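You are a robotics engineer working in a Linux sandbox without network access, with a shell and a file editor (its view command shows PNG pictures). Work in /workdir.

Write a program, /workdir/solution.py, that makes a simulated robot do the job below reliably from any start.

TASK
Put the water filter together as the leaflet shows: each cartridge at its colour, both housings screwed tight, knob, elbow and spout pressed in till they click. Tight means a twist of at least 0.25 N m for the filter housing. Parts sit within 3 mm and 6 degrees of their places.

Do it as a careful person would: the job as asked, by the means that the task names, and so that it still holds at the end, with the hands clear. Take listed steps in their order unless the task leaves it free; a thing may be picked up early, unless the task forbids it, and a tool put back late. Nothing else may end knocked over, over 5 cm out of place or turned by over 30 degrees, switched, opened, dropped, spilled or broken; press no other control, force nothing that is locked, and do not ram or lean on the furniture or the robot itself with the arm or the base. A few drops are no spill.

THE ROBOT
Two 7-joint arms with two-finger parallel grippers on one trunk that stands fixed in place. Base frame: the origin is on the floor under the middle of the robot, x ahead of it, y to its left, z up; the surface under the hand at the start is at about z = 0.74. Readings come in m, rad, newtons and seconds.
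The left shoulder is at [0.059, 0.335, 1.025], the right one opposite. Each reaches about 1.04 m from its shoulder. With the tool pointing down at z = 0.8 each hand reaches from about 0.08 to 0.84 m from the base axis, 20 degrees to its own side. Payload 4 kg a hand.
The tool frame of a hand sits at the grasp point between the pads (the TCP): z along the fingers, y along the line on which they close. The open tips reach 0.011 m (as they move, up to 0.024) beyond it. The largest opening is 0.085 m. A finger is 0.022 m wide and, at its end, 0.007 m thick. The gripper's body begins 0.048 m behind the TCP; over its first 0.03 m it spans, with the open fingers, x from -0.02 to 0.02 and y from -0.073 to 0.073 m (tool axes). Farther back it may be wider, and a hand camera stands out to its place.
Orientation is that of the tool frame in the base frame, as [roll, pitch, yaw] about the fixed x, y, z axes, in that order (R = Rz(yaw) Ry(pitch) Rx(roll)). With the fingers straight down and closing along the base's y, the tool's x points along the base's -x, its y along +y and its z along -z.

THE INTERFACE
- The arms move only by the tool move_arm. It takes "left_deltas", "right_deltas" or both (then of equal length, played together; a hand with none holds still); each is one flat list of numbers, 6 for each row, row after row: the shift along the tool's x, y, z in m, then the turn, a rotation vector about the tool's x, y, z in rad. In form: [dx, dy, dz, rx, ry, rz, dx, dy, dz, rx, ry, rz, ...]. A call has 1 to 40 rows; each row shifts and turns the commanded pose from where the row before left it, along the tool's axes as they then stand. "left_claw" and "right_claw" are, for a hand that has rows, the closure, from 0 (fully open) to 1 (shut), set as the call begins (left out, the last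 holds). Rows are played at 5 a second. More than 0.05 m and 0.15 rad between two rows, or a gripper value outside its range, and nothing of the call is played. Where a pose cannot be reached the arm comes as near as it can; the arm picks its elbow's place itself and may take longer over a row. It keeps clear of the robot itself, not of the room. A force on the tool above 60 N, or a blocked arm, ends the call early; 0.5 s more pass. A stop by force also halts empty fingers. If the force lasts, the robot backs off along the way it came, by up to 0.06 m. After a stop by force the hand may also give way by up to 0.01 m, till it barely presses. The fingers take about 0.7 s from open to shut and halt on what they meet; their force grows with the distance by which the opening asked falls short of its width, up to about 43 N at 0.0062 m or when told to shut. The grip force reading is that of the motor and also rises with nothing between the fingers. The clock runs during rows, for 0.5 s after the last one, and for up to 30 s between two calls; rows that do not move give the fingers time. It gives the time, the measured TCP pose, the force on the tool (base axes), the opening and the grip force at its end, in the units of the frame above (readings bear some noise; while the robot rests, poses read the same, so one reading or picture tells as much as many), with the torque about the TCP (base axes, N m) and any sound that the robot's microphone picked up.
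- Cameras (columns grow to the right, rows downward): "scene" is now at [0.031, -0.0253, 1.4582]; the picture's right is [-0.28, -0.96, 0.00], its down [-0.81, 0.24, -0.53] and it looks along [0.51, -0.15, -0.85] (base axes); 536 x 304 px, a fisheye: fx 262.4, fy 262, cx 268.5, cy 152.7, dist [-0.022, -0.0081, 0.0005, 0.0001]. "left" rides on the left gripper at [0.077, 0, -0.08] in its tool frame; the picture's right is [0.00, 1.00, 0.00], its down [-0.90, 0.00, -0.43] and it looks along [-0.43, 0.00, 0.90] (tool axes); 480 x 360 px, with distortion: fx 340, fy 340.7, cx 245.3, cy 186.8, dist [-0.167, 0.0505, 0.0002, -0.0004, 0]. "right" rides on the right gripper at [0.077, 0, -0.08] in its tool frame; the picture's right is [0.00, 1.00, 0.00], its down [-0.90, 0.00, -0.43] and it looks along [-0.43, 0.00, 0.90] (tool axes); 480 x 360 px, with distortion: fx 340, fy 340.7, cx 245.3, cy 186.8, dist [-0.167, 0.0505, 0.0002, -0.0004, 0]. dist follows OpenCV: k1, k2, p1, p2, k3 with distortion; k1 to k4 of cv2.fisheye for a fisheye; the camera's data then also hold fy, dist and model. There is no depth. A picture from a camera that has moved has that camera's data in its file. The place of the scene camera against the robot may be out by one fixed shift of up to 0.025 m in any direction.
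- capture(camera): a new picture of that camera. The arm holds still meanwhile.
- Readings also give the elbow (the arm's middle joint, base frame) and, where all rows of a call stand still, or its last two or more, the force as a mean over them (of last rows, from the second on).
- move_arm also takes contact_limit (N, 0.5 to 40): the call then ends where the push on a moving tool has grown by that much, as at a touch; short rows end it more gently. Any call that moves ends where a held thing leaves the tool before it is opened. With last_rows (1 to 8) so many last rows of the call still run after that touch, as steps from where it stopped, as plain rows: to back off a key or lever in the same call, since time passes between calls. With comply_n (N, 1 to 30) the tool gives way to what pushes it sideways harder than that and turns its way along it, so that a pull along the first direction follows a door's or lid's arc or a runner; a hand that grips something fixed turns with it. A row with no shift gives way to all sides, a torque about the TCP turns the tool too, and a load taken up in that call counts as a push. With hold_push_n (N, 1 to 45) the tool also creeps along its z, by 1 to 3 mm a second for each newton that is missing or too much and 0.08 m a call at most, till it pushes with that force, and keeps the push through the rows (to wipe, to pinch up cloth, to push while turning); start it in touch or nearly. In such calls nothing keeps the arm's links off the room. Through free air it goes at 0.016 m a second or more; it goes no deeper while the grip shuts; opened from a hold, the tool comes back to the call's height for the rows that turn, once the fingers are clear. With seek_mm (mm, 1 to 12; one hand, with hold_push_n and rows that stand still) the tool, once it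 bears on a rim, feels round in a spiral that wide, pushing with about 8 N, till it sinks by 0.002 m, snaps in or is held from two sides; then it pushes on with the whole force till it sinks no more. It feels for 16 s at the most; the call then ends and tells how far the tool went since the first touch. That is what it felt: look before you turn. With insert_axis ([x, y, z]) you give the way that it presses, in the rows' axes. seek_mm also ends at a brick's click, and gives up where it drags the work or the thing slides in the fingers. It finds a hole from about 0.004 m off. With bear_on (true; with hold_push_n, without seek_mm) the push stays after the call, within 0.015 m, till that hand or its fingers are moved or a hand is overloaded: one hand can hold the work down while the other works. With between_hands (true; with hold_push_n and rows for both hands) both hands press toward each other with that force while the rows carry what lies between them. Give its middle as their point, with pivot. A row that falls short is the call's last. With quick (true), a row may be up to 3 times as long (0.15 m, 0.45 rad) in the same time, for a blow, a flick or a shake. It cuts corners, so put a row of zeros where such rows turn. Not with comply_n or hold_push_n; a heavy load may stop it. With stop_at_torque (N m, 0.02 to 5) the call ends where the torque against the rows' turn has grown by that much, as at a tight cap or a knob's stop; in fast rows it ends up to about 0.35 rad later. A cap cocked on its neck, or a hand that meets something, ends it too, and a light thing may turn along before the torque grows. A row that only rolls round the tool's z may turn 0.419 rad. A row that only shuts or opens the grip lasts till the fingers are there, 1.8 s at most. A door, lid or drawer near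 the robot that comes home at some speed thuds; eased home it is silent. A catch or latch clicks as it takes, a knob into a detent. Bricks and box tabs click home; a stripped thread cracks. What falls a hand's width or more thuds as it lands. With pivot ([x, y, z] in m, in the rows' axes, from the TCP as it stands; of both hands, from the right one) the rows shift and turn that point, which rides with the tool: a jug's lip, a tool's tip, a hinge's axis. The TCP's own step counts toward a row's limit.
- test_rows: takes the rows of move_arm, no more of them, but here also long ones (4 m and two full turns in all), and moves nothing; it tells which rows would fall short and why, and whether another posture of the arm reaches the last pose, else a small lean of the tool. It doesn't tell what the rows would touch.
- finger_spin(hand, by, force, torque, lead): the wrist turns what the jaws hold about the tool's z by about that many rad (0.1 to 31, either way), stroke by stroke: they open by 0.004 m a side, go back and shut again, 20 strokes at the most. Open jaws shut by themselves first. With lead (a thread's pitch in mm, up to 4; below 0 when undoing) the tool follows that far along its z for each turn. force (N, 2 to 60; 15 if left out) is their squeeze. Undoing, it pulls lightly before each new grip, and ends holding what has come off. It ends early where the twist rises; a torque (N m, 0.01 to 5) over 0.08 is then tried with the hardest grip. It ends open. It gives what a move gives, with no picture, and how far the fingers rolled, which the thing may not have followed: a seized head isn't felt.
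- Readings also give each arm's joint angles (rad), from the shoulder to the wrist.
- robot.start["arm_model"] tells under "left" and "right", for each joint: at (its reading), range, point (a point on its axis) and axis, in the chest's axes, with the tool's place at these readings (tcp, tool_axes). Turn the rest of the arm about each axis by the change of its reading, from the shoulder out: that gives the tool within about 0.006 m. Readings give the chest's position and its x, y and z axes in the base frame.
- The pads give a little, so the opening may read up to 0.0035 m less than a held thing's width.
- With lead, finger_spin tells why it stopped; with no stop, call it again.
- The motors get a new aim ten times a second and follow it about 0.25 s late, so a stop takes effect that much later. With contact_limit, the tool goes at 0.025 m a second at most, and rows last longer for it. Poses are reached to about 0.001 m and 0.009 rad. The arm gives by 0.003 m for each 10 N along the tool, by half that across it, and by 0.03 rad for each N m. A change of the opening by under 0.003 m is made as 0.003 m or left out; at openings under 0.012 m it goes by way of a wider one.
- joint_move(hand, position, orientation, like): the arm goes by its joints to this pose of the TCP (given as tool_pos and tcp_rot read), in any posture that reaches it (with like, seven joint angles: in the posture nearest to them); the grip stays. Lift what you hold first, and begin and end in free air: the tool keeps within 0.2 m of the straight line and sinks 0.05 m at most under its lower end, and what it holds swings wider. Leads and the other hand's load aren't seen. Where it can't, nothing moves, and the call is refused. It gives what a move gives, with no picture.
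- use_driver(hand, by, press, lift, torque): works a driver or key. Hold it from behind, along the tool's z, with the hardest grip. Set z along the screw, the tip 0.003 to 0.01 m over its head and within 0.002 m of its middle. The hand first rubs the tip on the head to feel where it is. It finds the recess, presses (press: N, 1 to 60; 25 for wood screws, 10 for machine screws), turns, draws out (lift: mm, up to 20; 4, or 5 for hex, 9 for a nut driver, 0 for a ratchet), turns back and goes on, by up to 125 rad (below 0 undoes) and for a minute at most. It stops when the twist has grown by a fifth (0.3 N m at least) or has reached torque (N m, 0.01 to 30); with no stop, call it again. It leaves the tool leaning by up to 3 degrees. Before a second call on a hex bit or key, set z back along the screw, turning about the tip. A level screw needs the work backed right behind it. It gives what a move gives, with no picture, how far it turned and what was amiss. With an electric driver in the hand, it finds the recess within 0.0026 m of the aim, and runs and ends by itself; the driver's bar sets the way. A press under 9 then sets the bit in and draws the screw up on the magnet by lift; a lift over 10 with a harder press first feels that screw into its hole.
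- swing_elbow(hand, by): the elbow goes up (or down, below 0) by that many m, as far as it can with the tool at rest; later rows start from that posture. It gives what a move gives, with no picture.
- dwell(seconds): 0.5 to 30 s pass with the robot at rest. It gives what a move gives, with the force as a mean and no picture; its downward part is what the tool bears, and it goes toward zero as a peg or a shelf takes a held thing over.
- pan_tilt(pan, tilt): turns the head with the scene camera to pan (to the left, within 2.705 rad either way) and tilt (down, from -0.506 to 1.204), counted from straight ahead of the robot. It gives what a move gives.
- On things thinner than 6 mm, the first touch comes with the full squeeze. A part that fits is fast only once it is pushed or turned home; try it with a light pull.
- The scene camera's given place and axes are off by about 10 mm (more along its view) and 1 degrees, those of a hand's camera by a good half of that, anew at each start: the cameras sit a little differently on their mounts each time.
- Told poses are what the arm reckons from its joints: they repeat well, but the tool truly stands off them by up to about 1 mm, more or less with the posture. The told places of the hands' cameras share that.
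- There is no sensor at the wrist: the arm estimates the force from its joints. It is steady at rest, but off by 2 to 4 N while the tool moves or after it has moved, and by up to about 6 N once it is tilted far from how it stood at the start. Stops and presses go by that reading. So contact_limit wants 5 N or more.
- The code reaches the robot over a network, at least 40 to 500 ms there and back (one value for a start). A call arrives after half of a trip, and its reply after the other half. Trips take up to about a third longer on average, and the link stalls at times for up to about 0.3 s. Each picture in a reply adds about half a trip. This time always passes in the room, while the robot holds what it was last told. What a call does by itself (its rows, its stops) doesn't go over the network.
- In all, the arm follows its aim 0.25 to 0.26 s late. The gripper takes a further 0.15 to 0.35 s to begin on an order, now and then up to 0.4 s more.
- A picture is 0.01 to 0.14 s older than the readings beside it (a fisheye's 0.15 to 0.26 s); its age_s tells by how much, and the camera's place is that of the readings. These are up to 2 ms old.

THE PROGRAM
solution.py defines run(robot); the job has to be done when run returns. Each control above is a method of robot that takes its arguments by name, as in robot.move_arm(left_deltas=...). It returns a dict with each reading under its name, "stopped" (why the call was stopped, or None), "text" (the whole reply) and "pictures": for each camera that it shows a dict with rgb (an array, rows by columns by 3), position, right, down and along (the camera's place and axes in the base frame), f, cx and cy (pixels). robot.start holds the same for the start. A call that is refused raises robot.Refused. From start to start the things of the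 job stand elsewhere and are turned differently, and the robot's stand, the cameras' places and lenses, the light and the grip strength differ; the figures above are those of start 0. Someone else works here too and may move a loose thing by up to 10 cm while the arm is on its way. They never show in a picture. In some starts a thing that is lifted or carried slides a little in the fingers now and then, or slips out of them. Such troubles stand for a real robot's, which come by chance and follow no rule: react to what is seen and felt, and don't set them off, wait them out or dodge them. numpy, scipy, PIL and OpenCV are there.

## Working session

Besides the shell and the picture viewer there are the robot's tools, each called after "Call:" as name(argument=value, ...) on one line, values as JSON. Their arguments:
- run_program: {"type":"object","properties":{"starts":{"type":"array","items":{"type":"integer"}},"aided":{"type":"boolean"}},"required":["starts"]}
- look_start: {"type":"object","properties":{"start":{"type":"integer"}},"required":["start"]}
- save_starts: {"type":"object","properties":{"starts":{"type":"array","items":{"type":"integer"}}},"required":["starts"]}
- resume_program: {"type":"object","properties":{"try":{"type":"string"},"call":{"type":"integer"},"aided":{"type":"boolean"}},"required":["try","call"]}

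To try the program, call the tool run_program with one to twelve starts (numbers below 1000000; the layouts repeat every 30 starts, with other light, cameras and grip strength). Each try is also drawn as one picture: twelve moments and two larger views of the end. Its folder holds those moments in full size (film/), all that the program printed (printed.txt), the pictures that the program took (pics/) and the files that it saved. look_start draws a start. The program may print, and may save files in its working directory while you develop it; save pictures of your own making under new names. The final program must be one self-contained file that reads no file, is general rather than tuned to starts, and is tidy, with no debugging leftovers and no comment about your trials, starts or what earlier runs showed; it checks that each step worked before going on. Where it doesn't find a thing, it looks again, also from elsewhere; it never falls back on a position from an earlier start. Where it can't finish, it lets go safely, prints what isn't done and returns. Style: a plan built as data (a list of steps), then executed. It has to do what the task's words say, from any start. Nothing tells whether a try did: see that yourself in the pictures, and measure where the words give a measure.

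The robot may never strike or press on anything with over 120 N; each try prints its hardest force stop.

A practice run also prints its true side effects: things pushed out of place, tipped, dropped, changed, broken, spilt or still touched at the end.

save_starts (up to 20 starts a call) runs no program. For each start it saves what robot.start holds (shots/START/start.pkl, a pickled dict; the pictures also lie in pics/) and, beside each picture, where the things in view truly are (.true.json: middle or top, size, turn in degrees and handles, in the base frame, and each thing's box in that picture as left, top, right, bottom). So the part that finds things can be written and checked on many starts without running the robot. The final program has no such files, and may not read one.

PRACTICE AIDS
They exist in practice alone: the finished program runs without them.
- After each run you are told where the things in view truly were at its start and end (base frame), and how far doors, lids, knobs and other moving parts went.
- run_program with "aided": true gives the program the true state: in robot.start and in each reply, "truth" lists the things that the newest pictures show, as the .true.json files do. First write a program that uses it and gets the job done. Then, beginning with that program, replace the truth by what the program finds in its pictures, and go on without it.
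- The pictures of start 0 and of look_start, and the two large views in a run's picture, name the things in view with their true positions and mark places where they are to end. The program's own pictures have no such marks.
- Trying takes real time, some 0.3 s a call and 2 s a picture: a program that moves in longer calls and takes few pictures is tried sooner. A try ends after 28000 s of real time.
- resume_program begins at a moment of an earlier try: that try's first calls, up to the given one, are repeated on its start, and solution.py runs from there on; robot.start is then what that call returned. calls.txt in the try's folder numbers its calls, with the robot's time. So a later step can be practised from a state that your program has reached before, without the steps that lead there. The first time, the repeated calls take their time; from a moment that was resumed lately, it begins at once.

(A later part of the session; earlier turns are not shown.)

```bash
cd /workdir; wc -l src/*; cat src/75_job*
```

```text
    10 src/00_head.py
    95 src/10_geometry.py
   167 src/20_solids.py
    51 src/30_things.py
    92 src/35_kinds.py
    89 src/40_arm.py
   212 src/50_view.py
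   171 src/55_search.py
   205 src/57_scene.py
   261 src/60_motion.py
   214 src/62_grips.py
   180 src/70_lookout.py
   386 src/75_job.py
    41 src/80_plan.py
  2174 total
# ---------------------------------------------------------------- the work

STROKE, TWIST = 2.1, 0.5
DEEPER = {SEAL: 0.003, CENTRER: 0.0015}
WIPE = mm((-2, 5), (-2, 0.5), (1, -4), (2, -12))


def deviation(T, seat, kind):
    """How far a pose is from a seat: sideways, upwards, in its tilt and, unless the kind is round, in its turn."""
    D = inverse(seat) @ T
    return np.hypot(*D[:2, 3]), D[2, 3], angle_between(D[:3, 2], UP), 0.0 if kind.round else np.arctan2(D[1, 0], D[0, 0])


class Job(Lookout):
    """Takes the parts up and fits them to the base."""

    def seat_of(self, step):
        return self.scene.base.T @ pose(p=mm(*step.seat))

    def at_seat(self, step, within):
        """The parts of the step's kind that are known to lie no farther than this beside its seat."""
        return [part for part in self.scene.parts if part.kind is step.kind and part.T is not None
                and deviation(part.T, self.seat_of(step), part.kind)[0] < within]

    def turned(self, step, T, angle):
        """A pose turned clockwise about a seat's axis, and lowered as by a thread."""
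        axis = self.seat_of(step)
        return axis @ pose(about(2, -angle), -0.0005 * angle * UP) @ inverse(axis) @ T

    def look_at_seat(self, hand, step, height, wanted=2, keep_clear=()):
        """Views of a spot over a seat from so many sides, each set right by what it shows of the base.

        This hand stays where it is, the other one goes round if need be.
        """
        point, helper = mm(*step.seat) + height * UP, self.other(hand)
        spots = apply(self.scene.base.T, [point, point - min(height, 0.02) * UP])
        views = [self.view(one) for one in (hand, helper)[:wanted] if one.faces(spots[0])]
        shown = self.scene.track_base(views, point)
        while len(shown) < wanted and len(views) < 4 and self.watch(helper, spots, [view.eye for view in views], keep_clear):
            views.append(self.view(helper))
            shown = self.scene.track_base(shown + views[-1:], point)
        if not shown:
            self.base_lost = True
            raise Mishap("the base is not where it was")
        return shown

    # Picking up, passing on and putting down.

    def close_in(self, hand, part, grip, distances, locate):
        """Nears a part along the fingers, measuring its place anew before each leg, and grips it."""
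        for distance in distances:
            locate()
            if hand.feel(backed(part.T @ grip.T, distance)) > 0.004:
                raise Mishap(f"the {hand.side} hand met something on its way to the {part.kind.name}")
        hand.shut(grip.width)

    def take(self, hand, part, grip):
        way_out, views, planned = FITTINGS[part.kind].way_out, [], part.middle
        upright = part.T[2, 2] > 0.9995 and part.kind is not SEAL

        def locate():
            views.append(self.view(hand))
            share = self.scene.track(part, views, STANDING if upright else LYING)
            if not share or np.linalg.norm(part.middle - planned) > 0.007:
                raise (Moved if share > 0.6 else Mishap)(f"the {part.kind.name} is not where it was")

        self.park(self.other(hand))
        hand.jaws(grip.opening)
        self.travel(hand, way_out(part.T @ grip.T))
        try:
            self.close_in(hand, part, grip, (0.035, -DEEPER.get(part.kind, 0.0)), locate)
        except Mishap as trouble:
            if not isinstance(trouble, Moved):
                part.lose()
            raise
        part.fast = self.scene.on_base(part) and hand.feel(shifted(hand.T, 0.015 * UP), force=12.0) > 0.006
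        if part.fast:
            hand.jaws(grip.opening)
            raise Mishap(f"the {part.kind.name} is held fast")
        part.rest = part.T[:3, :3]
        hand.part, hand.grip, hand.refuge = part, grip, way_out(part.T @ grip.T)[-1]
        hand.retreat()

    def let_go(self, hand, release):
        hand.part = None
        hand.jaws(hand.grip.width + release)
        hand.refuge = backed(hand.T, 0.075)
        hand.retreat()

    def measure_grip(self, hand, views):
        part = hand.part
        part.T = hand.T @ inverse(hand.grip.T)
        if not self.scene.track(part, views, HELD, hand.T[:3, :3]):
            raise Mishap(f"the {part.kind.name} cannot be made out in the fingers")
        hand.grip = hand.grip._replace(T=inverse(part.T) @ hand.T)

    def hand_over(self, giver, grip):
        """Holds the part out, so that the other hand takes it with this grip."""
        taker, part, count = self.other(giver), giver.part, 4000
        spots = pose(Rotation.random(count, self.chance).as_matrix(),
                     self.chance.uniform(mm(430, -150, 880), mm(700, 150, 1080), (count, 3)))
        ways = {giver: lambda T: [T, backed(T, 0.075)], taker: lambda T: [backed(T, 0.09), T]}
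        cost = 3 * spots[:, 2, 3]
        for hand, held in (giver, giver.grip), (taker, grip):
            usable = np.isfinite(cost)
            tools = spots[usable] @ held.T
            cost[usable] += rated(hand, tools[None], [held[1:]], ways[hand], self.fixtures(part), 1.9, 0.03)[0]
            cost[usable] += 10 * np.maximum(0.15 - hand.outward * backed(tools, hand.arm.hand)[:, 1, 3], 0)
        if not np.isfinite(cost.min()):
            raise Mishap("the hands find no place to meet")
        self.park(taker)
        self.travel(giver, ways[giver](spots[cost.argmin()] @ giver.grip.T))
        taker.jaws(grip.opening)
        self.travel(taker, ways[taker](part.T @ grip.T))
        self.close_in(taker, part, grip, (0.03, 0.0), lambda: self.measure_grip(giver, list(map(self.view, self.hands))))
        taker.part, taker.grip, taker.refuge = part, grip, None
        self.let_go(giver, FITTINGS[part.kind].release)

    def set_down(self, hand, planner=None):
        """Lays the held part on a free spot of the board; with a planner, on one from which it can be fitted."""
        part, board, count = hand.part, self.scene.board, 1500
        kind, fitting, upright = part.kind, FITTINGS[part.kind], self.chance.random(count) < 0.3
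        R = any_turns(count, self.chance) @ np.where(upright[:, None, None], np.eye(3), part.rest)
        T = pose(R, apply(board.T, self.chance.uniform(mm(-260, -120, 0), mm(260, 80, 0), (count, 3))) - R @ kind.middle)
        lowest = (apply(T, kind.balls[:, :3])[..., 2] - kind.balls[:, 3]).min(axis=1)
        T = shifted(T, (TABLE_HEIGHT + BOARD_TOP / 1000 + 0.002 - lowest)[:, None] * UP)
        obstacles = self.fixtures(part)
        around = Solids(self.scene.solids(part, board)[1:] + board.solids()[2:])
        room = (around.distance(apply(T, kind.balls[:, :3]), 0.1) - kind.balls[:, 3]).min(axis=1)
        cost = rated(hand, (T @ hand.grip.T)[None], [hand.grip[1:]], fitting.way_out, obstacles, 1.65, 0.0)[0]
        cost += np.where(room > 0.015, -15 * room, np.inf) + upright * (3.0 if kind.stem else 0.3)
        cost += 4 * np.linalg.norm(T[:, :2, 3] - mm(550, 0), axis=1) + self.chance.random(count) * 0.5
        best = [k for k in np.argsort(cost)[:12] if np.isfinite(cost[k])]
        if not best:
            raise Mishap(f"there is no free spot for the {kind.name}")
        spot = T[next((k for k in best if planner and np.isfinite(planner.best_pick(T[k], obstacles)[0])), best[0])]
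        tool = spot @ hand.grip.T
        self.park(self.other(hand))
        self.travel(hand, fitting.way_out(tool)[::-1])
        hand.feel(shifted(tool, -0.003 * UP))
        self.let_go(hand, fitting.release)
        if not self.scene.track(part, [self.view(hand)], ADRIFT):
            part.lose()

    # Fitting.

    def fetch(self, step, planner):
        """Picks up the part of the step's kind that suits its seat best; returns the hand that holds it."""
        options = []
        for part in self.at_seat(step, 0.04) or self.at_seat(step, np.inf):
            cost, hand, grip = planner.best_pick(part.T, self.fixtures(part))
            if hand is None:
                cost, hand, grip = planner.any_pick(part.T, self.fixtures(part), self.chance)
                cost += 10
            towards_seat = np.sign(step.seat[0]) * place(inverse(self.scene.base.T), part.middle)[0]
            options.append((cost - 6 * towards_seat, hand, part, grip))
        _, hand, part, grip = min(options, key=lambda option: option[0])
        if hand is None:
            part.lose()
            raise Mishap(f"there is no way to grip the {part.kind.name}")
        self.take(hand, part, grip)
        return hand

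    def bring(self, step):
        """Gets a part to the step's seat, passing it from hand to hand or laying it down anew if need be."""
        planner = Planner(self.hands, FITTINGS[step.kind], self.seat_of(step))
        for _ in range(5):
            hand = next((hand for hand in self.hands if hand.part), None)
            if hand is None:
                self.find_lost(step.kind)
                hand = self.fetch(step, planner)
            part, obstacles = hand.part, self.fixtures(hand.part)
            cost, tool = planner.best_seating(hand, hand.grip, obstacles)
            passing, grip = planner.best_taking(self.other(hand), hand.grip, obstacles) if cost > 1.5 else (np.inf, None)
            if passing < cost:
                self.hand_over(hand, grip)
            elif np.isfinite(cost):
                self.insert(hand, step, tool)
                return part
            else:
                self.set_down(hand, planner)
        raise Mishap(f"the {step.kind.name} could not be got into a grip that fits")

    def line_up(self, hand, step, height, keep_clear):
        """Brings the held part right over its seat, at this height; returns the tool's pose that would seat it."""
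        part, fitting = hand.part, FITTINGS[step.kind]
        for _ in range(4):
            self.measure_grip(hand, self.look_at_seat(hand, step, height, 2, keep_clear))
            seat = self.seat_of(step)
            if part.kind.round:
                seat = pose(frame(seat[:3, 2], part.T[:3, 0]), seat[:3, 3])
            tool = seat @ hand.grip.T
            aside, above, tilt, turn = deviation(part.T, seat, part.kind)
            cost = hand.rate([T[None] for T in fitting.way_in(tool)], hand_balls(hand.width), self.fixtures(part),
                             fitting.room - 0.002)
            if not np.isfinite(cost[0]):
                raise Mishap(f"the {part.kind.name} has shifted in the fingers")
            hand.feel(shifted(tool, height * UP))
            if aside < 0.0018 and max(tilt, abs(turn)) < 0.04 and above < height + 0.006:
                break
        return tool

    def lower(self, hand, tool, height, enough):
        """Lowers the held part towards this height over its seat, feeling for the way in if it sticks."""
        for seeking in (False, True):
            if seeking:
                hand.seek()
                tool = pose(tool[:3, :3], np.r_[hand.T[:2, 3], tool[2, 3]])
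            hand.feel(shifted(tool, height * UP))
            if hand.T[2, 3] - tool[2, 3] < enough:
                return
        raise Mishap(f"the {hand.part.kind.name} did not go in")

    def insert(self, hand, step, tool):
        part, fitting, watcher = hand.part, FITTINGS[step.kind], self.other(hand)
        way, seat = fitting.way_in(tool), self.seat_of(step)
        swept = [item for T in way[1:] for item in hand_solids(T, hand.width + 0.01)]
        self.park(watcher)
        self.travel(hand, way)
        heights = *fitting.entries, fitting.entries[0] + max(part.kind.heart[2] * bool(part.kind.stem), 0.015)
        self.watch(watcher, [place(seat, height * UP) for height in heights], [(way[1] @ hand.mount)[:3, 3]], swept)
        for entry, following in zip(fitting.entries, (*fitting.entries[1:], None)):
            tool = self.line_up(hand, step, entry + 0.004, swept)
            if following:
                self.lower(hand, tool, following + 0.004, following + 0.01)
        self.lower(hand, tool, fitting.rest - 0.003, fitting.sunk)
        if fitting.push and not part.fast:
            hand.push(fitting.push)
        self.let_go(hand, fitting.release)

    def inspect(self, part, step):
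        """Measures where a part lies that has been let go at its seat; how it is turned shows best from above."""
        heart = place(self.seat_of(step), part.kind.heart)
        hand = min(self.hands, key=lambda hand: np.linalg.norm(hand.T[:3, 3] - heart))
        if not part.kind.round:
            top = place(self.seat_of(step), 2 * part.kind.middle[2] * UP)
            self.aim_camera(hand, top, top + 0.17 * UP + LEEWAY / 2, 20 * np.linalg.norm(LEEWAY, axis=1))
        views = self.look_at_seat(hand, step, part.kind.heart[2])
        if not self.scene.track(part, views, SEATED if part.kind.stem else ADRIFT, elsewhere=[self.seat_of(step)]):
            part.lose()
            raise Mishap(f"the {part.kind.name} is not at its seat")

    # Finishing what is on its seat but not yet home.

    def reach_over(self, part, step, offset, holds, gap, way=lambda T: [T]):
        """Brings the hand that is best placed just over a spot by a part's seat; returns it and the tool's pose there."""
        grips, seat = Grips(part.kind, holds, (gap,)), shifted(self.seat_of(step), offset)
        tools = seat @ grips.T
        costs = np.array([rated(hand, tools, grips.jaws, lambda T: [shifted(T, 0.06 * UP), *way(T)], self.fixtures(part), 0.8)
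                          for hand in self.hands]) + grips.cost[:, None]
        if not np.isfinite(costs.min()):
            raise Mishap(f"no hand reaches the {part.kind.name} at its seat")
        side, *index = cheapest(costs)
        hand, grip = self.hands[side], grips.one(*index)
        self.park(self.other(hand))
        hand.jaws(grip.opening)
        self.travel(hand, [shifted(seat @ grip.T, 0.06 * UP), *way(seat @ grip.T)])
        self.look_at_seat(hand, step, 0.0, 1, hand_solids(seat @ grip.T, grip.opening))
        return hand, shifted(self.seat_of(step), offset) @ grip.T

    def slip_down(self, part, step):
        """Wipes the high side of a sealing ring over the edge of its boss, with the closed fingertips."""
        out = unit((self.seat_of(step)[:3, 3] - place(part.T, 0.024 * UP)) * (1, 1, 0))
        hand, tool = self.reach_over(part, step, 0.023 * out + 0.018 * UP, from_above(0, 5.7, steepest=20), 0)
        first, *rest = (shifted(tool, r * out + z * UP) for r, z in WIPE)
        hand.feel(first)
        hand.feel(*rest, step=0.002, force=18.0)
        hand.retreat()

    def press_level(self, part, step):
        """Presses a centring ring down its peg, with a fingertip on either side of that."""
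        hand, tool = self.reach_over(part, step, 0 * UP, from_above(15, FITTINGS[part.kind].top + 5.7, steepest=30), 0)
        hand.feel(shifted(tool, 0.012 * UP), shifted(tool, -0.003 * UP), force=12.0)
        hand.retreat()

    def swivel(self, part, step, angle):
        """Turns an elbow clockwise in its port."""
        hand, tool = self.reach_over(part, step, 0.001 * UP, from_above(14.6, 36.5), 8)
        if hand.feel(shifted(tool, 0.02 * UP), tool) > 0.004:
            raise Mishap(f"the fingers did not get round the {part.kind.name}")
        opening, rest = hand.opening, hand.force
        hand.shut(0.0146)
        count = int(abs(angle) / 0.05) + 1
        hand.rows([hand.giving_way(rest)] + [difference(tool, self.turned(step, tool, angle / count))] * count)
        hand.jaws(opening)
        hand.retreat()

    def click_in(self, part, step):
        """Presses on a part's top with the closed fingertips, once it points the right way."""
        turn = deviation(part.T, self.seat_of(step), part.kind)[3]
        if abs(turn) > 0.045:
            return self.swivel(part, step, turn)
        hand, tool = self.reach_over(part, step, 0 * UP, from_above(0, FITTINGS[part.kind].top + 5.7, steepest=30), 0)
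        clicks = hand.clicks
        hand.feel(shifted(tool, 0.015 * UP), shifted(tool, -0.003 * UP))
        if hand.clicks == clicks:
            hand.push(52.0)
        part.fast = part.fast or hand.clicks > clicks
        hand.retreat()

    def screw_tight(self, part, step):
        """Turns a housing down its thread, stroke by stroke, till it bears a firm twist."""
        def arc(angle):
            count = int(abs(angle) / 0.135) + 1
            return [difference(tool, self.turned(step, tool, angle / count))] * count

        height = deviation(part.T, self.seat_of(step), part.kind)[1]
        hand, tool = self.reach_over(part, step, height * UP, from_above(48.5, 90, 14, steepest=20), 6,
                                     lambda T: [self.turned(step, T, angle) for angle in np.linspace(0, STROKE, 5)])
        if hand.feel(shifted(tool, 0.04 * UP), tool) > 0.004:
            raise Mishap("the fingers did not get round the housing")
        opening = hand.opening
        for _ in range(16):
            idle, rest, start = hand.torque[2], hand.force, hand.T
            hand.shut(0.048)
            stuck = hand.rows([hand.giving_way(rest)] + arc(STROKE), stop_at_torque=TWIST)["stopped"]
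            for _ in range(10 if stuck else 0):
                if idle - hand.torque[2] > 1.3 * TWIST:
                    break
                hand.rows(arc(0.012)[0] + hand.giving_way(rest) / 2)
            loaded, easing = hand.torque[2], hand.giving_way(rest)
            hand.jaws(opening)
            part.fast = bool(stuck) and hand.torque[2] - loaded > 0.75 * TWIST
            if part.fast:
                break
            hand.rows([easing] + arc(-np.linalg.norm(difference(start, hand.T)[3:]) if stuck else -STROKE))
        hand.refuge = shifted(hand.T, 0.06 * UP)
        hand.retreat()

    # Steps.

    def is_on(self, part, step):
        """Whether a part is on its guide, if not yet home."""
        aside, above, tilt, turn = deviation(part.T, self.seat_of(step), part.kind)
        return (aside < 0.005 and above < FITTINGS[part.kind].sunk + 0.002 and abs(turn) < 0.5
                and tilt < (0.45 if part.kind is SEAL else 0.15))

    def is_home(self, part, step):
        aside, above, tilt, turn = deviation(part.T, self.seat_of(step), part.kind)
        if step.fastened:
            return part.fast and max(aside, abs(above)) < 0.0035 and max(tilt, abs(turn)) < 0.15
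        return aside < 0.003 and -0.005 < above < 0.002 and tilt < 0.09

    def advance(self, step, afresh):
        """Does what a step still lacks, and checks it; afresh, a part that lies on the seat is taken up again."""
        if self.base_lost:
            self.find_base()
        for hand in self.hands:
            if hand.part and afresh:
                self.set_down(hand)
        part = None
        if not any(hand.part for hand in self.hands):
            self.find_lost(step.kind)
            part = next(iter(self.at_seat(step, 0.012)), None)
        if part:
            self.inspect(part, step)
        stuck = part and not part.fast and (not step.finish or afresh and part.kind not in (SEAL, HOUSING))
        if not part or not self.is_home(part, step) and (stuck or not self.is_on(part, step)):
            part = self.bring(step)
            self.inspect(part, step)
        for _ in range(3):
            if step.finish and self.is_on(part, step) and not self.is_home(part, step):
                step.finish(self, part, step)
                self.inspect(part, step)
        if not self.is_home(part, step):
            raise Mishap(f"the {part.kind.name} is not home")
        self.scene.join(part, pose(p=mm(*step.seat)))

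    def recover(self):
        """Takes both hands back into free air."""
        self.keep_above(None)
        for hand in self.hands:
            if hand.part is None and hand.width < hand.opening - 0.002:
                hand.jaws(hand.opening)
            if hand.refuge is not None and np.linalg.norm(hand.T[:3, 3] - hand.refuge[:3, 3]) > 0.005:
                hand.play([hand.refuge], 0.02)

    def withdraw(self):
        """Lays down what is still held, and takes the hands clear."""
        for hand in self.hands:
            if hand.part:
                self.set_down(hand)
        for hand in self.hands:
            self.park(hand)
```

```bash
cd /workdir; cat src/60_motion* src/62_grips*
```

```text
# ---------------------------------------------------------------- motion

SWIVELS = (0.0, 0.45, 0.9)
TRUNK = post(0, 0, 0, 1200, 200, BLACK) + post(0, 0, 1200, 1580, 130, BLACK)


class Mishap(Exception):
    """Something did not go as planned; the step has to be taken up anew."""


class NoWay(Mishap):
    """A hand finds no way to where it should go, and has not moved."""


class Moved(Mishap):
    """A part has been seen clearly, but in another place than the plan was made for."""


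def tool_pose(reading, side):
    return pose(Rotation.from_euler("xyz", reading[side + "_tcp_rot"]).as_matrix(), reading[side + "_tool_pos"])


class Hand:
    """One arm with its gripper and camera.

    While it holds a part, grip is the tool's pose in that part's frame with the jaws' widths.
    Its refuge is a free pose that it can return to along a straight line.
    """

    def __init__(self, robot, side, readings):
        start = robot.start
        self.robot, self.side, self.readings = robot, side, readings
        self.arm = Arm(start["arm_model"][side], pose(np.transpose(start["chest axes"]), start["chest position"]))
        self.outward = np.sign(self.arm.shoulder[1])
        self.camera = Camera(start["pictures"][side])
        self.mount = inverse(self.T) @ View(self.camera, start["pictures"][side]).told
        self.part = self.grip = self.refuge = None
        self.opening, self.clicks = FULL_OPENING, 0

    @property
    def T(self):
        return tool_pose(self.readings, self.side)

    @property
    def q(self):
        return np.array(self.readings[self.side + "_joint angles"])

    @property
    def width(self):
        return float(np.clip(self.readings[self.side + "_gripper_width"], 0.0, FULL_OPENING))

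    @property
    def force(self):
        return np.array(self.readings[self.side + "_wrist_force"])

    @property
    def torque(self):
        return np.array(self.readings[self.side + "_ft_torque"])

    def solids(self):
        """The hand and its arm, as something that hides things and stands in the other arm's way."""
        _, elbow, wrist = self.arm.forward(self.q)
        links = rod(1000 * self.arm.shoulder, 1000 * elbow, 55, BLACK) + rod(1000 * elbow, 1000 * wrist, 50, BLACK)
        return hand_solids(self.T, self.width) + links

    def balls(self):
        """Balls, in the tool's frame, that fill the hand and what it holds."""
        own = hand_balls(self.width)
        return own if self.part is None else np.r_[own, carried(inverse(self.grip.T), self.part.kind.balls)]

    def faces(self, point):
        """Whether a point lies near enough before the camera to be measured."""
        p = place(inverse(self.T @ self.mount), point)
        return p[2] < 0.35 and self.camera.inside(self.camera.project(p), -60)

    # Planning.

    def gaps(self, T, elbow, wrist, balls, obstacles):
        """The room round each of the hand's balls and along the arm, for a stack of postures."""
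        along = np.array([0.0, 0.2, 0.4, 0.6, 0.8, 1.0])[:, None]
        links = elbow[..., None, :] + along * (wrist - elbow)[..., None, :]
        small = balls[:, 3] < 0.015
        return np.concatenate([obstacles.distance(apply(T, balls[small, :3]), 0.05) - balls[small, 3],
                               obstacles.distance(apply(T, balls[~small, :3])) - balls[~small, 3] - 0.003,
                               obstacles.distance(links) - 0.06], axis=-1)

    def postures(self, paths):
        """For straight paths of tool poses (n, k, 4, 4): the cost of the best posture, its joints, elbow and wrist."""
        q, elbow, wrist, spare = (np.array(a) for a in zip(*(self.arm.sketch(paths, self.outward * swivel)
                                                             for swivel in SWIVELS)))
        margin = np.minimum(self.arm.margin(q), np.abs(q[..., 5]) - 0.1).min(axis=-1)
        spare, jump = spare.min(axis=-1), np.abs(np.diff(q, axis=-2, prepend=q[..., :1, :])).max(axis=(-1, -2))
        cost = (np.maximum(0.6 - margin, 0) + 15 * np.maximum(0.04 - spare, 0) + 0.1 * jump
                + 0.04 * np.abs(q[..., 0, :] - self.q).max(axis=-1) + 0.1 * np.abs(np.array(SWIVELS) - 0.4)[:, None])
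        cost[(margin < 0.15) | (spare < 0.008) | (jump > 1.2)] = np.inf
        pick = cost.argmin(axis=0), np.arange(len(paths))
        return cost[pick], q[pick], elbow[pick], wrist[pick]

    def rate(self, path, balls, obstacles, room=0.0007):
        """A cost for each of n paths, given as a list of stacks (n, 4, 4); endless where one cannot be followed."""
        paths, balls = np.stack(path, axis=1), balls[np.argsort(balls[:, 3])]
        cost, _, elbow, wrist = self.postures(paths)
        usable, fine = np.flatnonzero(np.isfinite(cost)), np.sum(balls[:, 3] < 0.004)
        for chunk in np.array_split(usable, len(usable) // 150 + 1):
            gaps = self.gaps(paths[chunk], elbow[chunk], wrist[chunk], balls, obstacles).min(axis=1)
            crowding = np.sum(np.maximum(1 - (gaps - room) / (0.007 + max(room, 0)), 0) ** 2, axis=1)
            cost[chunk] += np.where(gaps.min(axis=1, initial=1.0) > room, 0.25 * np.sqrt(crowding), np.inf)
            cost[chunk] += 3 * np.maximum(1 - gaps[:, fine:].min(axis=1) / 0.01, 0) ** 2
            cost[chunk] += 25 * (0.04 - gaps[:, -6:].min(axis=1))
        return cost

    def route(self, goal, obstacles, chance):
        """Joint angles to pass on a way to the goal, found by growing a tree from either end.

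        The way keeps clear of each group of obstacles, and comes close to one only where an end is close to it.
        """
        balls = self.balls()

        def room(q):
            return np.transpose([self.gaps(*self.arm.forward(q), balls, group).min(axis=-1) for group in obstacles])

        def free(a, b):
            q = np.linspace(a, b, int(np.linalg.norm((b - a) * [6, 6, 5, 5, 3, 3, 1]) / 0.1) + 3)
            from_ends = np.linalg.norm(q[:, None] - ends, axis=2, keepdims=True)
            needed = np.minimum(0.022, (end_room - 0.003 + 0.04 * from_ends).min(axis=1))
            return all(np.all(room(q[k::6]) > needed[k::6]) for k in (2, 5, 0, 3, 1, 4) if k < len(q))

        def sprout(q, towards):
            """A posture near q: with the tool higher up, or on the way to another one."""
            if chance.random() < 0.6:
                T = self.arm.forward(q)[0]
                step = chance.normal(size=3) * 0.025 + chance.uniform(0, 0.15) * UP
                return self.arm.solve(backed(shifted(T, step), chance.uniform(-0.03, 0.06)), q)
            q = q + chance.random(7) * chance.random() * (towards - q)
            return q + chance.normal(size=7) * chance.uniform(0.03, 0.3) * [0.5, 0.5, 0.5, 0.7, 1, 1, 1]

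        ends = np.array([self.q, goal])
        end_room = room(ends)
        trees = [[[q]] for q in ends]
        way = list(ends) if free(*ends) else None
        for turn in range(600):
            if way:
                break
            own, other = trees[turn % 2], trees[1 - turn % 2]
            stem = own[chance.integers(len(own))]
            aim = sprout(stem[-1], ends[1 - turn % 2])
            if aim is None or self.arm.margin(aim) < 0.1 or self.arm.sketch(self.arm.forward(aim)[0])[3] < 0.01:
                continue
            if free(stem[-1], aim):
                own.append(stem + [aim])
                nearest = sorted(other, key=lambda branch: np.linalg.norm(branch[-1] - aim))[:2]
                way = next(((own[-1] + branch[::-1])[::1 if turn % 2 == 0 else -1]
                            for branch in (other[0], *nearest) if free(aim, branch[-1])), None)
        if not way:
            raise NoWay(f"no free way for the {self.side} hand")
        legs = []
        while len(way) > 1:
            way = way[next(k for k in range(len(way) - 1, 0, -1) if k == 1 or free(way[0], way[k])):]
            legs.append(way[0])
        return legs

    # Moving.

    def call(self, control, **arguments):
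        reply = getattr(self.robot, control)(**arguments)
        self.readings.update(reply)
        part, click = self.part, "snap" in str(reply.get("heard"))
        self.clicks += click
        if part:
            part.T, part.fast = self.T @ inverse(self.grip.T), part.fast or click
            if self.width < self.grip.width - 0.0045:
                self.part = None
                part.lose()
                raise Mishap(f"the {part.kind.name} slipped out of the fingers")
        return reply

    def rows(self, rows, **options):
        return self.call("move_arm", **{self.side + "_deltas": np.ravel(rows).tolist()}, **options)

    def swing(self, q, splits=4):
        """Goes straight through the joints' space, in legs that keep the tool near a straight line."""
        tools = self.arm.forward(np.linspace(self.q, q, 11))[0]
        track, T = tools[:, :3, 3], tools[-1]
        bow = np.linalg.norm(track - np.linspace(track[0], track[-1], 11), axis=1).max()
        if bow < 0.12 and track[:, 2].min() > min(track[0, 2], track[-1, 2]) - 0.03 or not splits:
            try:
                reply = self.call("joint_move", hand=self.side, position=T[:3, 3].tolist(), like=list(map(float, q)),
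                                  orientation=Rotation.from_matrix(T[:3, :3]).as_euler("xyz").tolist())
            except self.robot.Refused:
                reply = None if splits else self.play(tools[1:], 0.03)
            if reply and reply["stopped"]:
                raise Mishap(f"the {self.side} arm was stopped: {reply['stopped']}")
            if reply:
                return
        self.swing((self.q + q) / 2, splits - 1)
        self.swing(q, splits - 1)

    def play(self, poses, step, turn=0.14, **options):
        """Moves the tool through these poses along straight lines, in rows no longer than step and turn."""
        rows, A = [], self.T
        for B in poses:
            shift, spin = np.split(difference(A, B), 2)
            n = int(max(np.linalg.norm(shift) / step, np.linalg.norm(spin) / turn)) + 1
            rows += [np.r_[shift @ rotation(spin * k / n) / n, spin / n] for k in range(n)]
            A = B
        for first in range(0, len(rows), 40):
            reply = self.rows(rows[first:first + 40], **options)
            if reply["stopped"]:
                break
        return reply

    def slide(self, T, within=0.002, step=0.03):
        """Moves straight to a pose through free air, and makes up for what is missing."""
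        for _ in range(3):
            reply = self.play([T], step)
            if reply["stopped"]:
                raise Mishap(f"the {self.side} arm was stopped: {reply['stopped']}")
            error = np.linalg.norm(difference(self.T, T) * [1, 1, 1, 0.05, 0.05, 0.05])
            if error < within:
                return
        if error > 0.005:
            raise Mishap(f"the {self.side} hand fell short of its aim")

    def retreat(self):
        self.slide(self.refuge, within=0.004)

    def feel(self, *poses, step=0.005, force=8.0):
        """Moves through poses till something is touched; returns how far short of the last one that was."""
        self.play(poses, step, contact_limit=force)
        return np.linalg.norm(self.T[:3, 3] - poses[-1][:3, 3])

    def seek(self):
        """Feels round in a small spiral for the way down."""
        self.rows(np.zeros((6, 6)), hold_push_n=9.0, seek_mm=3.5, insert_axis=(-self.T[2, :3]).tolist())

    def push(self, most):
        """Presses straight down, ever harder, till something clicks, and eases off."""
        aim, rest, clicks = self.T, self.force, self.clicks
        for _ in range(20):
            load = self.force - rest
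            if self.clicks > clicks or load[2] > most:
                break
            shift = np.r_[0.0001 * load[:2], -0.0015]
            if self.rows(np.r_[shift @ aim[:3, :3], 0, 0, 0])["stopped"]:
                return
            aim = shifted(aim, shift)
        self.rows(np.r_[difference(aim, self.T)[:3], 0, 0, 0])

    def giving_way(self, rest):
        """The row that takes the level load off the tool which has come on since it read this force."""
        return np.r_[0.00013 * ((self.force - rest) * (1, 1, 0)) @ self.T[:3, :3], 0, 0, 0]

    def shut(self, width):
        """Grips something that should be this wide."""
        self.rows(np.zeros(6), **{self.side + "_claw": 1.0})
        if abs(self.width - width) > 0.004:
            raise Mishap(f"the {self.side} hand closed to {1000 * self.width:.0f} mm, not to {1000 * width:.0f} mm")

    def jaws(self, width):
        self.opening = width
        self.rows(np.zeros(6), **{self.side + "_claw": float(np.clip(1 - width / FULL_OPENING, 0, 1))})
# ---------------------------------------------------------------- ways to hold and to fit the parts

SPINS = pose(about(2, np.arange(24) * np.pi / 12))
Grip = namedtuple("Grip", "T width opening")

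# The pads, width apart and this deep from their tips, pinch the part at this height on its z or so far aside (mm).
# The tool leans from that z by each of the tilts (degrees), about the line on which the jaws close.
Hold = namedtuple("Hold", "width height depth tilts cost aside axes", defaults=(0.0, 0.0, np.eye(4)))


def room_in(solids, poses, balls):
    """The least room between some solids and a set of balls, for each pose of these."""
    return (solids.distance(apply(poses, balls[:, :3]), 0.06) - balls[:, 3]).min(axis=-1)


def can_grip(kind, T, width, opening):
    """For tool poses in a part's frame: whether the open hand gets there, and then only the pads touch the part."""
    pads_shut = pad_balls(width)
    fits = room_in(kind.shape, T, hand_balls(width)[len(pads_shut):]) > 0.002
    if opening > width:
        for pad in np.split(pads_shut, 2):
            fits &= np.abs(room_in(kind.shape, T, pad) - 0.0007) < 0.0018
        for back in (0.0, 0.012, 0.03):
            fits[fits] = room_in(kind.shape, backed(T[fits], back), hand_balls(opening)) > 0.003
    return fits


def foot_hidden(T):
    """A cost for a tool pose, in a part's frame, whose camera looks down along the part and misses its foot."""
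    return 3 * max(0.5 - angle_between(place(T, mm(*HAND_CAMERA)), UP), 0)


class Grips:
    """Tool poses in a part's frame: a row for each way to hold it and, if it is round, a column for each turn."""

    def __init__(self, kind, holds, gaps=(12, 5)):
        self.kind, rows = kind, []
        for hold, gap in product(holds, gaps):
            width, opening = mm(hold.width, hold.width + 2 * gap)
            tilts = np.radians(sorted({side * tilt for tilt in hold.tilts for side in (-1, 1)} - {-180}))
            R = about(1, tilts) @ about(0, np.pi)
            pinch = mm(0, hold.aside, hold.height) + 0.0053 * np.abs(np.sin(tilts))[:, None] * UP
            T = hold.axes @ SPINS @ pose(R, pinch - (fingertip(width) - hold.depth / 1000) * R[:, :, 2])[:, None]
            T = T if kind.round else T.reshape(-1, 1, 4, 4)
            rows += [(t, (width, opening), hold.cost + 0.3 * (gap < gaps[0]) + foot_hidden(t[0]))
                     for t in T[can_grip(kind, T[:, 0], width, opening)]]
        self.T, self.jaws, self.cost = map(np.array, zip(*rows))

    def one(self, row, column):
        return Grip(self.T[row, column], *self.jaws[row])

    def levelled(self, T):
        """The same grips, turned a little so that some close level on a part that lies at this pose."""
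        x, y, z = T[2, :3]
        out = copy(self)
        out.T = pose(about(2, wrapped(len(SPINS) * np.arctan2(y, x)) / len(SPINS) * (abs(z) < 0.9))) @ self.T
        return out

    def varied(self, T, chance, count=9000):
        """Less neat grips for a part that lies awkwardly: slid along the pads and turned about the pinch."""
        tools = T @ self.T
        rows, columns = chance.choice(np.argwhere((tools[..., 2, 2] < -0.3) & (np.abs(tools[..., 2, 1]) < 0.4)), count).T
        step = chance.uniform(-1, 1, (count, 6)) * (0.006, 0, 0.0025, 0.13, 0.5, 0.13)
        out = copy(self)
        out.T, out.jaws = nudged(self.T[rows, columns], step, 0.018 * UP)[:, None], self.jaws[rows]
        out.cost = self.cost[rows] + np.linalg.norm(step * (60, 0, 100, 3, 0.5, 3), axis=1)
        keep = np.zeros(count, bool)
        for jaws in np.unique(out.jaws, axis=0):
            same = np.all(out.jaws == jaws, axis=1)
            keep[same] = can_grip(self.kind, out.T[same, 0], *jaws)
        out.T, out.jaws, out.cost = out.T[keep], out.jaws[keep], out.cost[keep]
        return out


class Fitting:
    """How a kind of part goes to its seat; heights in mm above the seat.

    It meets a guide at each of its entries, counts as in once it has sunk so far, and is let go at rest by opening
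    the jaws by release. Where it clicks, the grip may push it with that force, and the fingertips press on its top.
    """

    def __init__(self, kind, holds, entries, sunk, rest=0, release=10, push=0, top=None, gaps=(12, 5), room=0.7):
        self.kind, self.holds, self.gaps, self.push, self.top = kind, holds, gaps, push, top
        self.entries, (self.sunk, self.rest, self.release, self.room) = mm(*entries), mm(sunk, rest, release, room)

    @cached_property
    def grips(self):
        return Grips(self.kind, self.holds, self.gaps)

    def way_in(self, tool):
        """The way of a tool that has this pose when its part is seated: down from above, and back."""
        resting = shifted(tool, self.rest * UP)
        return [shifted(tool, (self.entries[0] + 0.04) * UP), shifted(tool, self.entries[-1] * UP), resting,
                backed(resting, 0.03), backed(resting, 0.075)]

    def way_out(self, tool):
        """The way of a tool that grips a part at this pose: in along the fingers, and up."""
        return [backed(tool, 0.1), backed(tool, 0.035), tool, shifted(tool, max(self.entries[0] + 0.03, 0.09) * UP)]


def from_above(width, height, depth=5.7, steepest=40):
    return [Hold(width, height, depth, (tilt,), 0.012 * tilt) for tilt in range(0, steepest + 1, 10)]


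SIDEWAYS = 45, 60, 75, 90
CARTRIDGE_HOLDS = from_above(33.6, 66, 14) + [Hold(33.6, height, 13, SIDEWAYS) for height in (22, 42, 60)]
FITTINGS = {fitting.kind: fitting for fitting in (
    Fitting(SEAL, [Hold(6.5, 6.7, 5.7, (tilt,), 0.2 * tilt, side * 22.3) for tilt, side in product((0, 4, 8, 15), (-1, 1))],
            (14,), 19, rest=17.5, release=6.3, gaps=(7.5,), room=-3),
    Fitting(PLEATED, CARTRIDGE_HOLDS, (18,), 6),
    Fitting(RESIN, CARTRIDGE_HOLDS, (18,), 6),
    Fitting(CENTRER, from_above(41.8, 7, steepest=60), (10,), 7.5, top=7),
    Fitting(HOUSING, from_above(48.5, 90, 14) + [Hold(48.5, height, 16, SIDEWAYS) for height in (42, 62, 82)],
            (102, 10), 8.2, rest=6),
    Fitting(KNOB, from_above(24.8, 10) + [Hold(24.8, 5, 10, (45, 60, 90, 120, 150, 180), 0.3)], (13,), 6,
            push=26, top=18),
    Fitting(ELBOW, from_above(17.2, 23) + from_above(14.6, 36.5)
            + [Hold(17.2, 21.5, 5.5, (50, 60), 0.4), Hold(17.2, 11, 5.5, (80, 90, 100, 110, 120)),
               Hold(17.2, 10, 3.5, (80, 90, 100, 110, 120), 0.3), Hold(9.2, 1, 5.7, (135, 160, 180), 0.5),
               Hold(42.5, -4, 6, range(15, 180, 15), 0.3, axes=pose(about(1, -np.pi / 2), mm(0, 0, 21.25)))], (14,), 9,
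            top=42.5),
    Fitting(SPOUT, [Hold(7.8, 40, 7, (20, 30, 40, 50, 60, 75)), Hold(7.8, 65, 3.5, (60, 90, 120), 0.8),
                    Hold(7.8, 85, 8, (0, 15), 1.2)], (14,), 9, push=50))}


def rated(hand, tools, jaws, way, obstacles, steepest, room=0.0007):
    """Costs of tool poses (n, m, 4, 4) with the way that each stands for; jaws are each row's shut and open width."""
    tilt = angle_between(tools[..., :3, 2], -UP)
    cost, jaws = np.full(tilt.shape, np.inf), np.asarray(jaws)
    for shut, opened in np.unique(jaws, axis=0):
        chosen = np.all(jaws == (shut, opened), axis=1)[:, None] & (tilt < steepest)
        if chosen.any():
            cost[chosen] = hand.rate(way(tools[chosen]), np.r_[pad_balls(shut), hand_balls(opened)], obstacles, room)
    return cost + 0.35 * tilt ** 2


def cheapest(cost):
    return np.unravel_index(cost.argmin(), cost.shape)


class Planner:
    """Chooses hands and grips that bring a part of some kind to its seat, at once or from hand to hand."""

    def __init__(self, hands, fitting, seat):
        self.hands, self.fitting, self.seat, self.grips = hands, fitting, seat, fitting.grips
        self.seat_costs = {}

    def seating(self, hand, tools, widths, obstacles):
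        jaws = np.c_[widths, widths + self.fitting.release]
        return rated(hand, self.seat @ tools, jaws, self.fitting.way_in, obstacles, 1.65, self.fitting.room)

    def best_seating(self, hand, grip, obstacles):
        """The cost and the tool's pose for seating a part that is held with this grip."""
        tools = (SPINS if self.fitting.kind.round else SPINS[:1]) @ grip.T
        cost = self.seating(hand, tools[None], np.array([grip.width]), obstacles)[0]
        return cost.min(), self.seat @ tools[cost.argmin()]

    def row_costs(self, hand, obstacles):
        """What it costs this hand to seat the part with each row of the grips."""
        if hand not in self.seat_costs:
            self.seat_costs[hand] = self.seating(hand, self.grips.T, self.grips.jaws[:, 0], obstacles).min(axis=1)
        return self.seat_costs[hand]

    def best_taking(self, taker, held, obstacles):
        """The cost and the grip with which a hand takes over a part that is held like this, and seats it."""
        loose = held.width + self.fitting.release
        giver = Solids(hand_solids(held.T, held.width) + hand_solids(backed(held.T, 0.003), loose))
        costs = self.row_costs(taker, obstacles) + self.grips.cost + 1.5
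        best = np.inf, None
        for row in np.argsort(costs):
            if costs[row] >= best[0]:
                break
            tools, balls = self.grips.T[row], np.r_[tuple(map(hand_balls, self.grips.jaws[row]))]
            room = room_in(giver, np.array([backed(tools, back) for back in (0.0, 0.015, 0.04)]), balls).min(axis=0)
            cost = costs[row] + np.where(room > 0.0025, 100 * np.maximum(0.01 - room, 0), np.inf)
            if cost.min() < best[0]:
                best = cost.min(), self.grips.one(row, cost.argmin())
        return best

    def picking(self, hand, T, grips, obstacles):
        """What it costs this hand to pick a part up from this pose with each of the grips."""
        tools = T @ grips.T
        cost = rated(hand, tools, grips.jaws, self.fitting.way_out, obstacles, 1.1, 0.0)
        return cost + grips.cost[:, None] + 2 * tools[..., 2, 1] ** 2

    def best_pick(self, T, obstacles):
        """The cost, the hand and the grip of the best pick from this pose that leads to the seat."""
        grips = self.grips.levelled(T)
        picks = {hand: self.picking(hand, T, grips, obstacles) for hand in self.hands}
        best = np.inf, None, None
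        for hand, cost in picks.items():
            total = cost + self.row_costs(hand, obstacles)[:, None]
            if total.min() < best[0]:
                best = total.min(), hand, grips.one(*cheapest(total))
        for (hand, cost), taker in zip(picks.items(), self.hands[::-1]):
            for row in np.argsort(cost.min(axis=1))[:8]:
                if cost[row].min() + self.row_costs(taker, obstacles).min() + 1.5 >= best[0]:
                    break
                grip = grips.one(row, cost[row].argmin())
                total = cost[row].min() + self.best_taking(taker, grip, obstacles)[0]
                if total < best[0]:
                    best = total, hand, grip
        return best

    def any_pick(self, T, obstacles, chance):
        """The cost, the hand and the grip of a pick that at least gets the part out of where it lies."""
        best = np.inf, None, None
        for grips, hand in product((self.grips.levelled(T), self.grips.varied(T, chance)), self.hands):
            cost = self.picking(hand, T, grips, obstacles)
            if cost.min(initial=np.inf) < best[0]:
                best = cost.min(), hand, grips.one(*cheapest(cost))
        return best
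```

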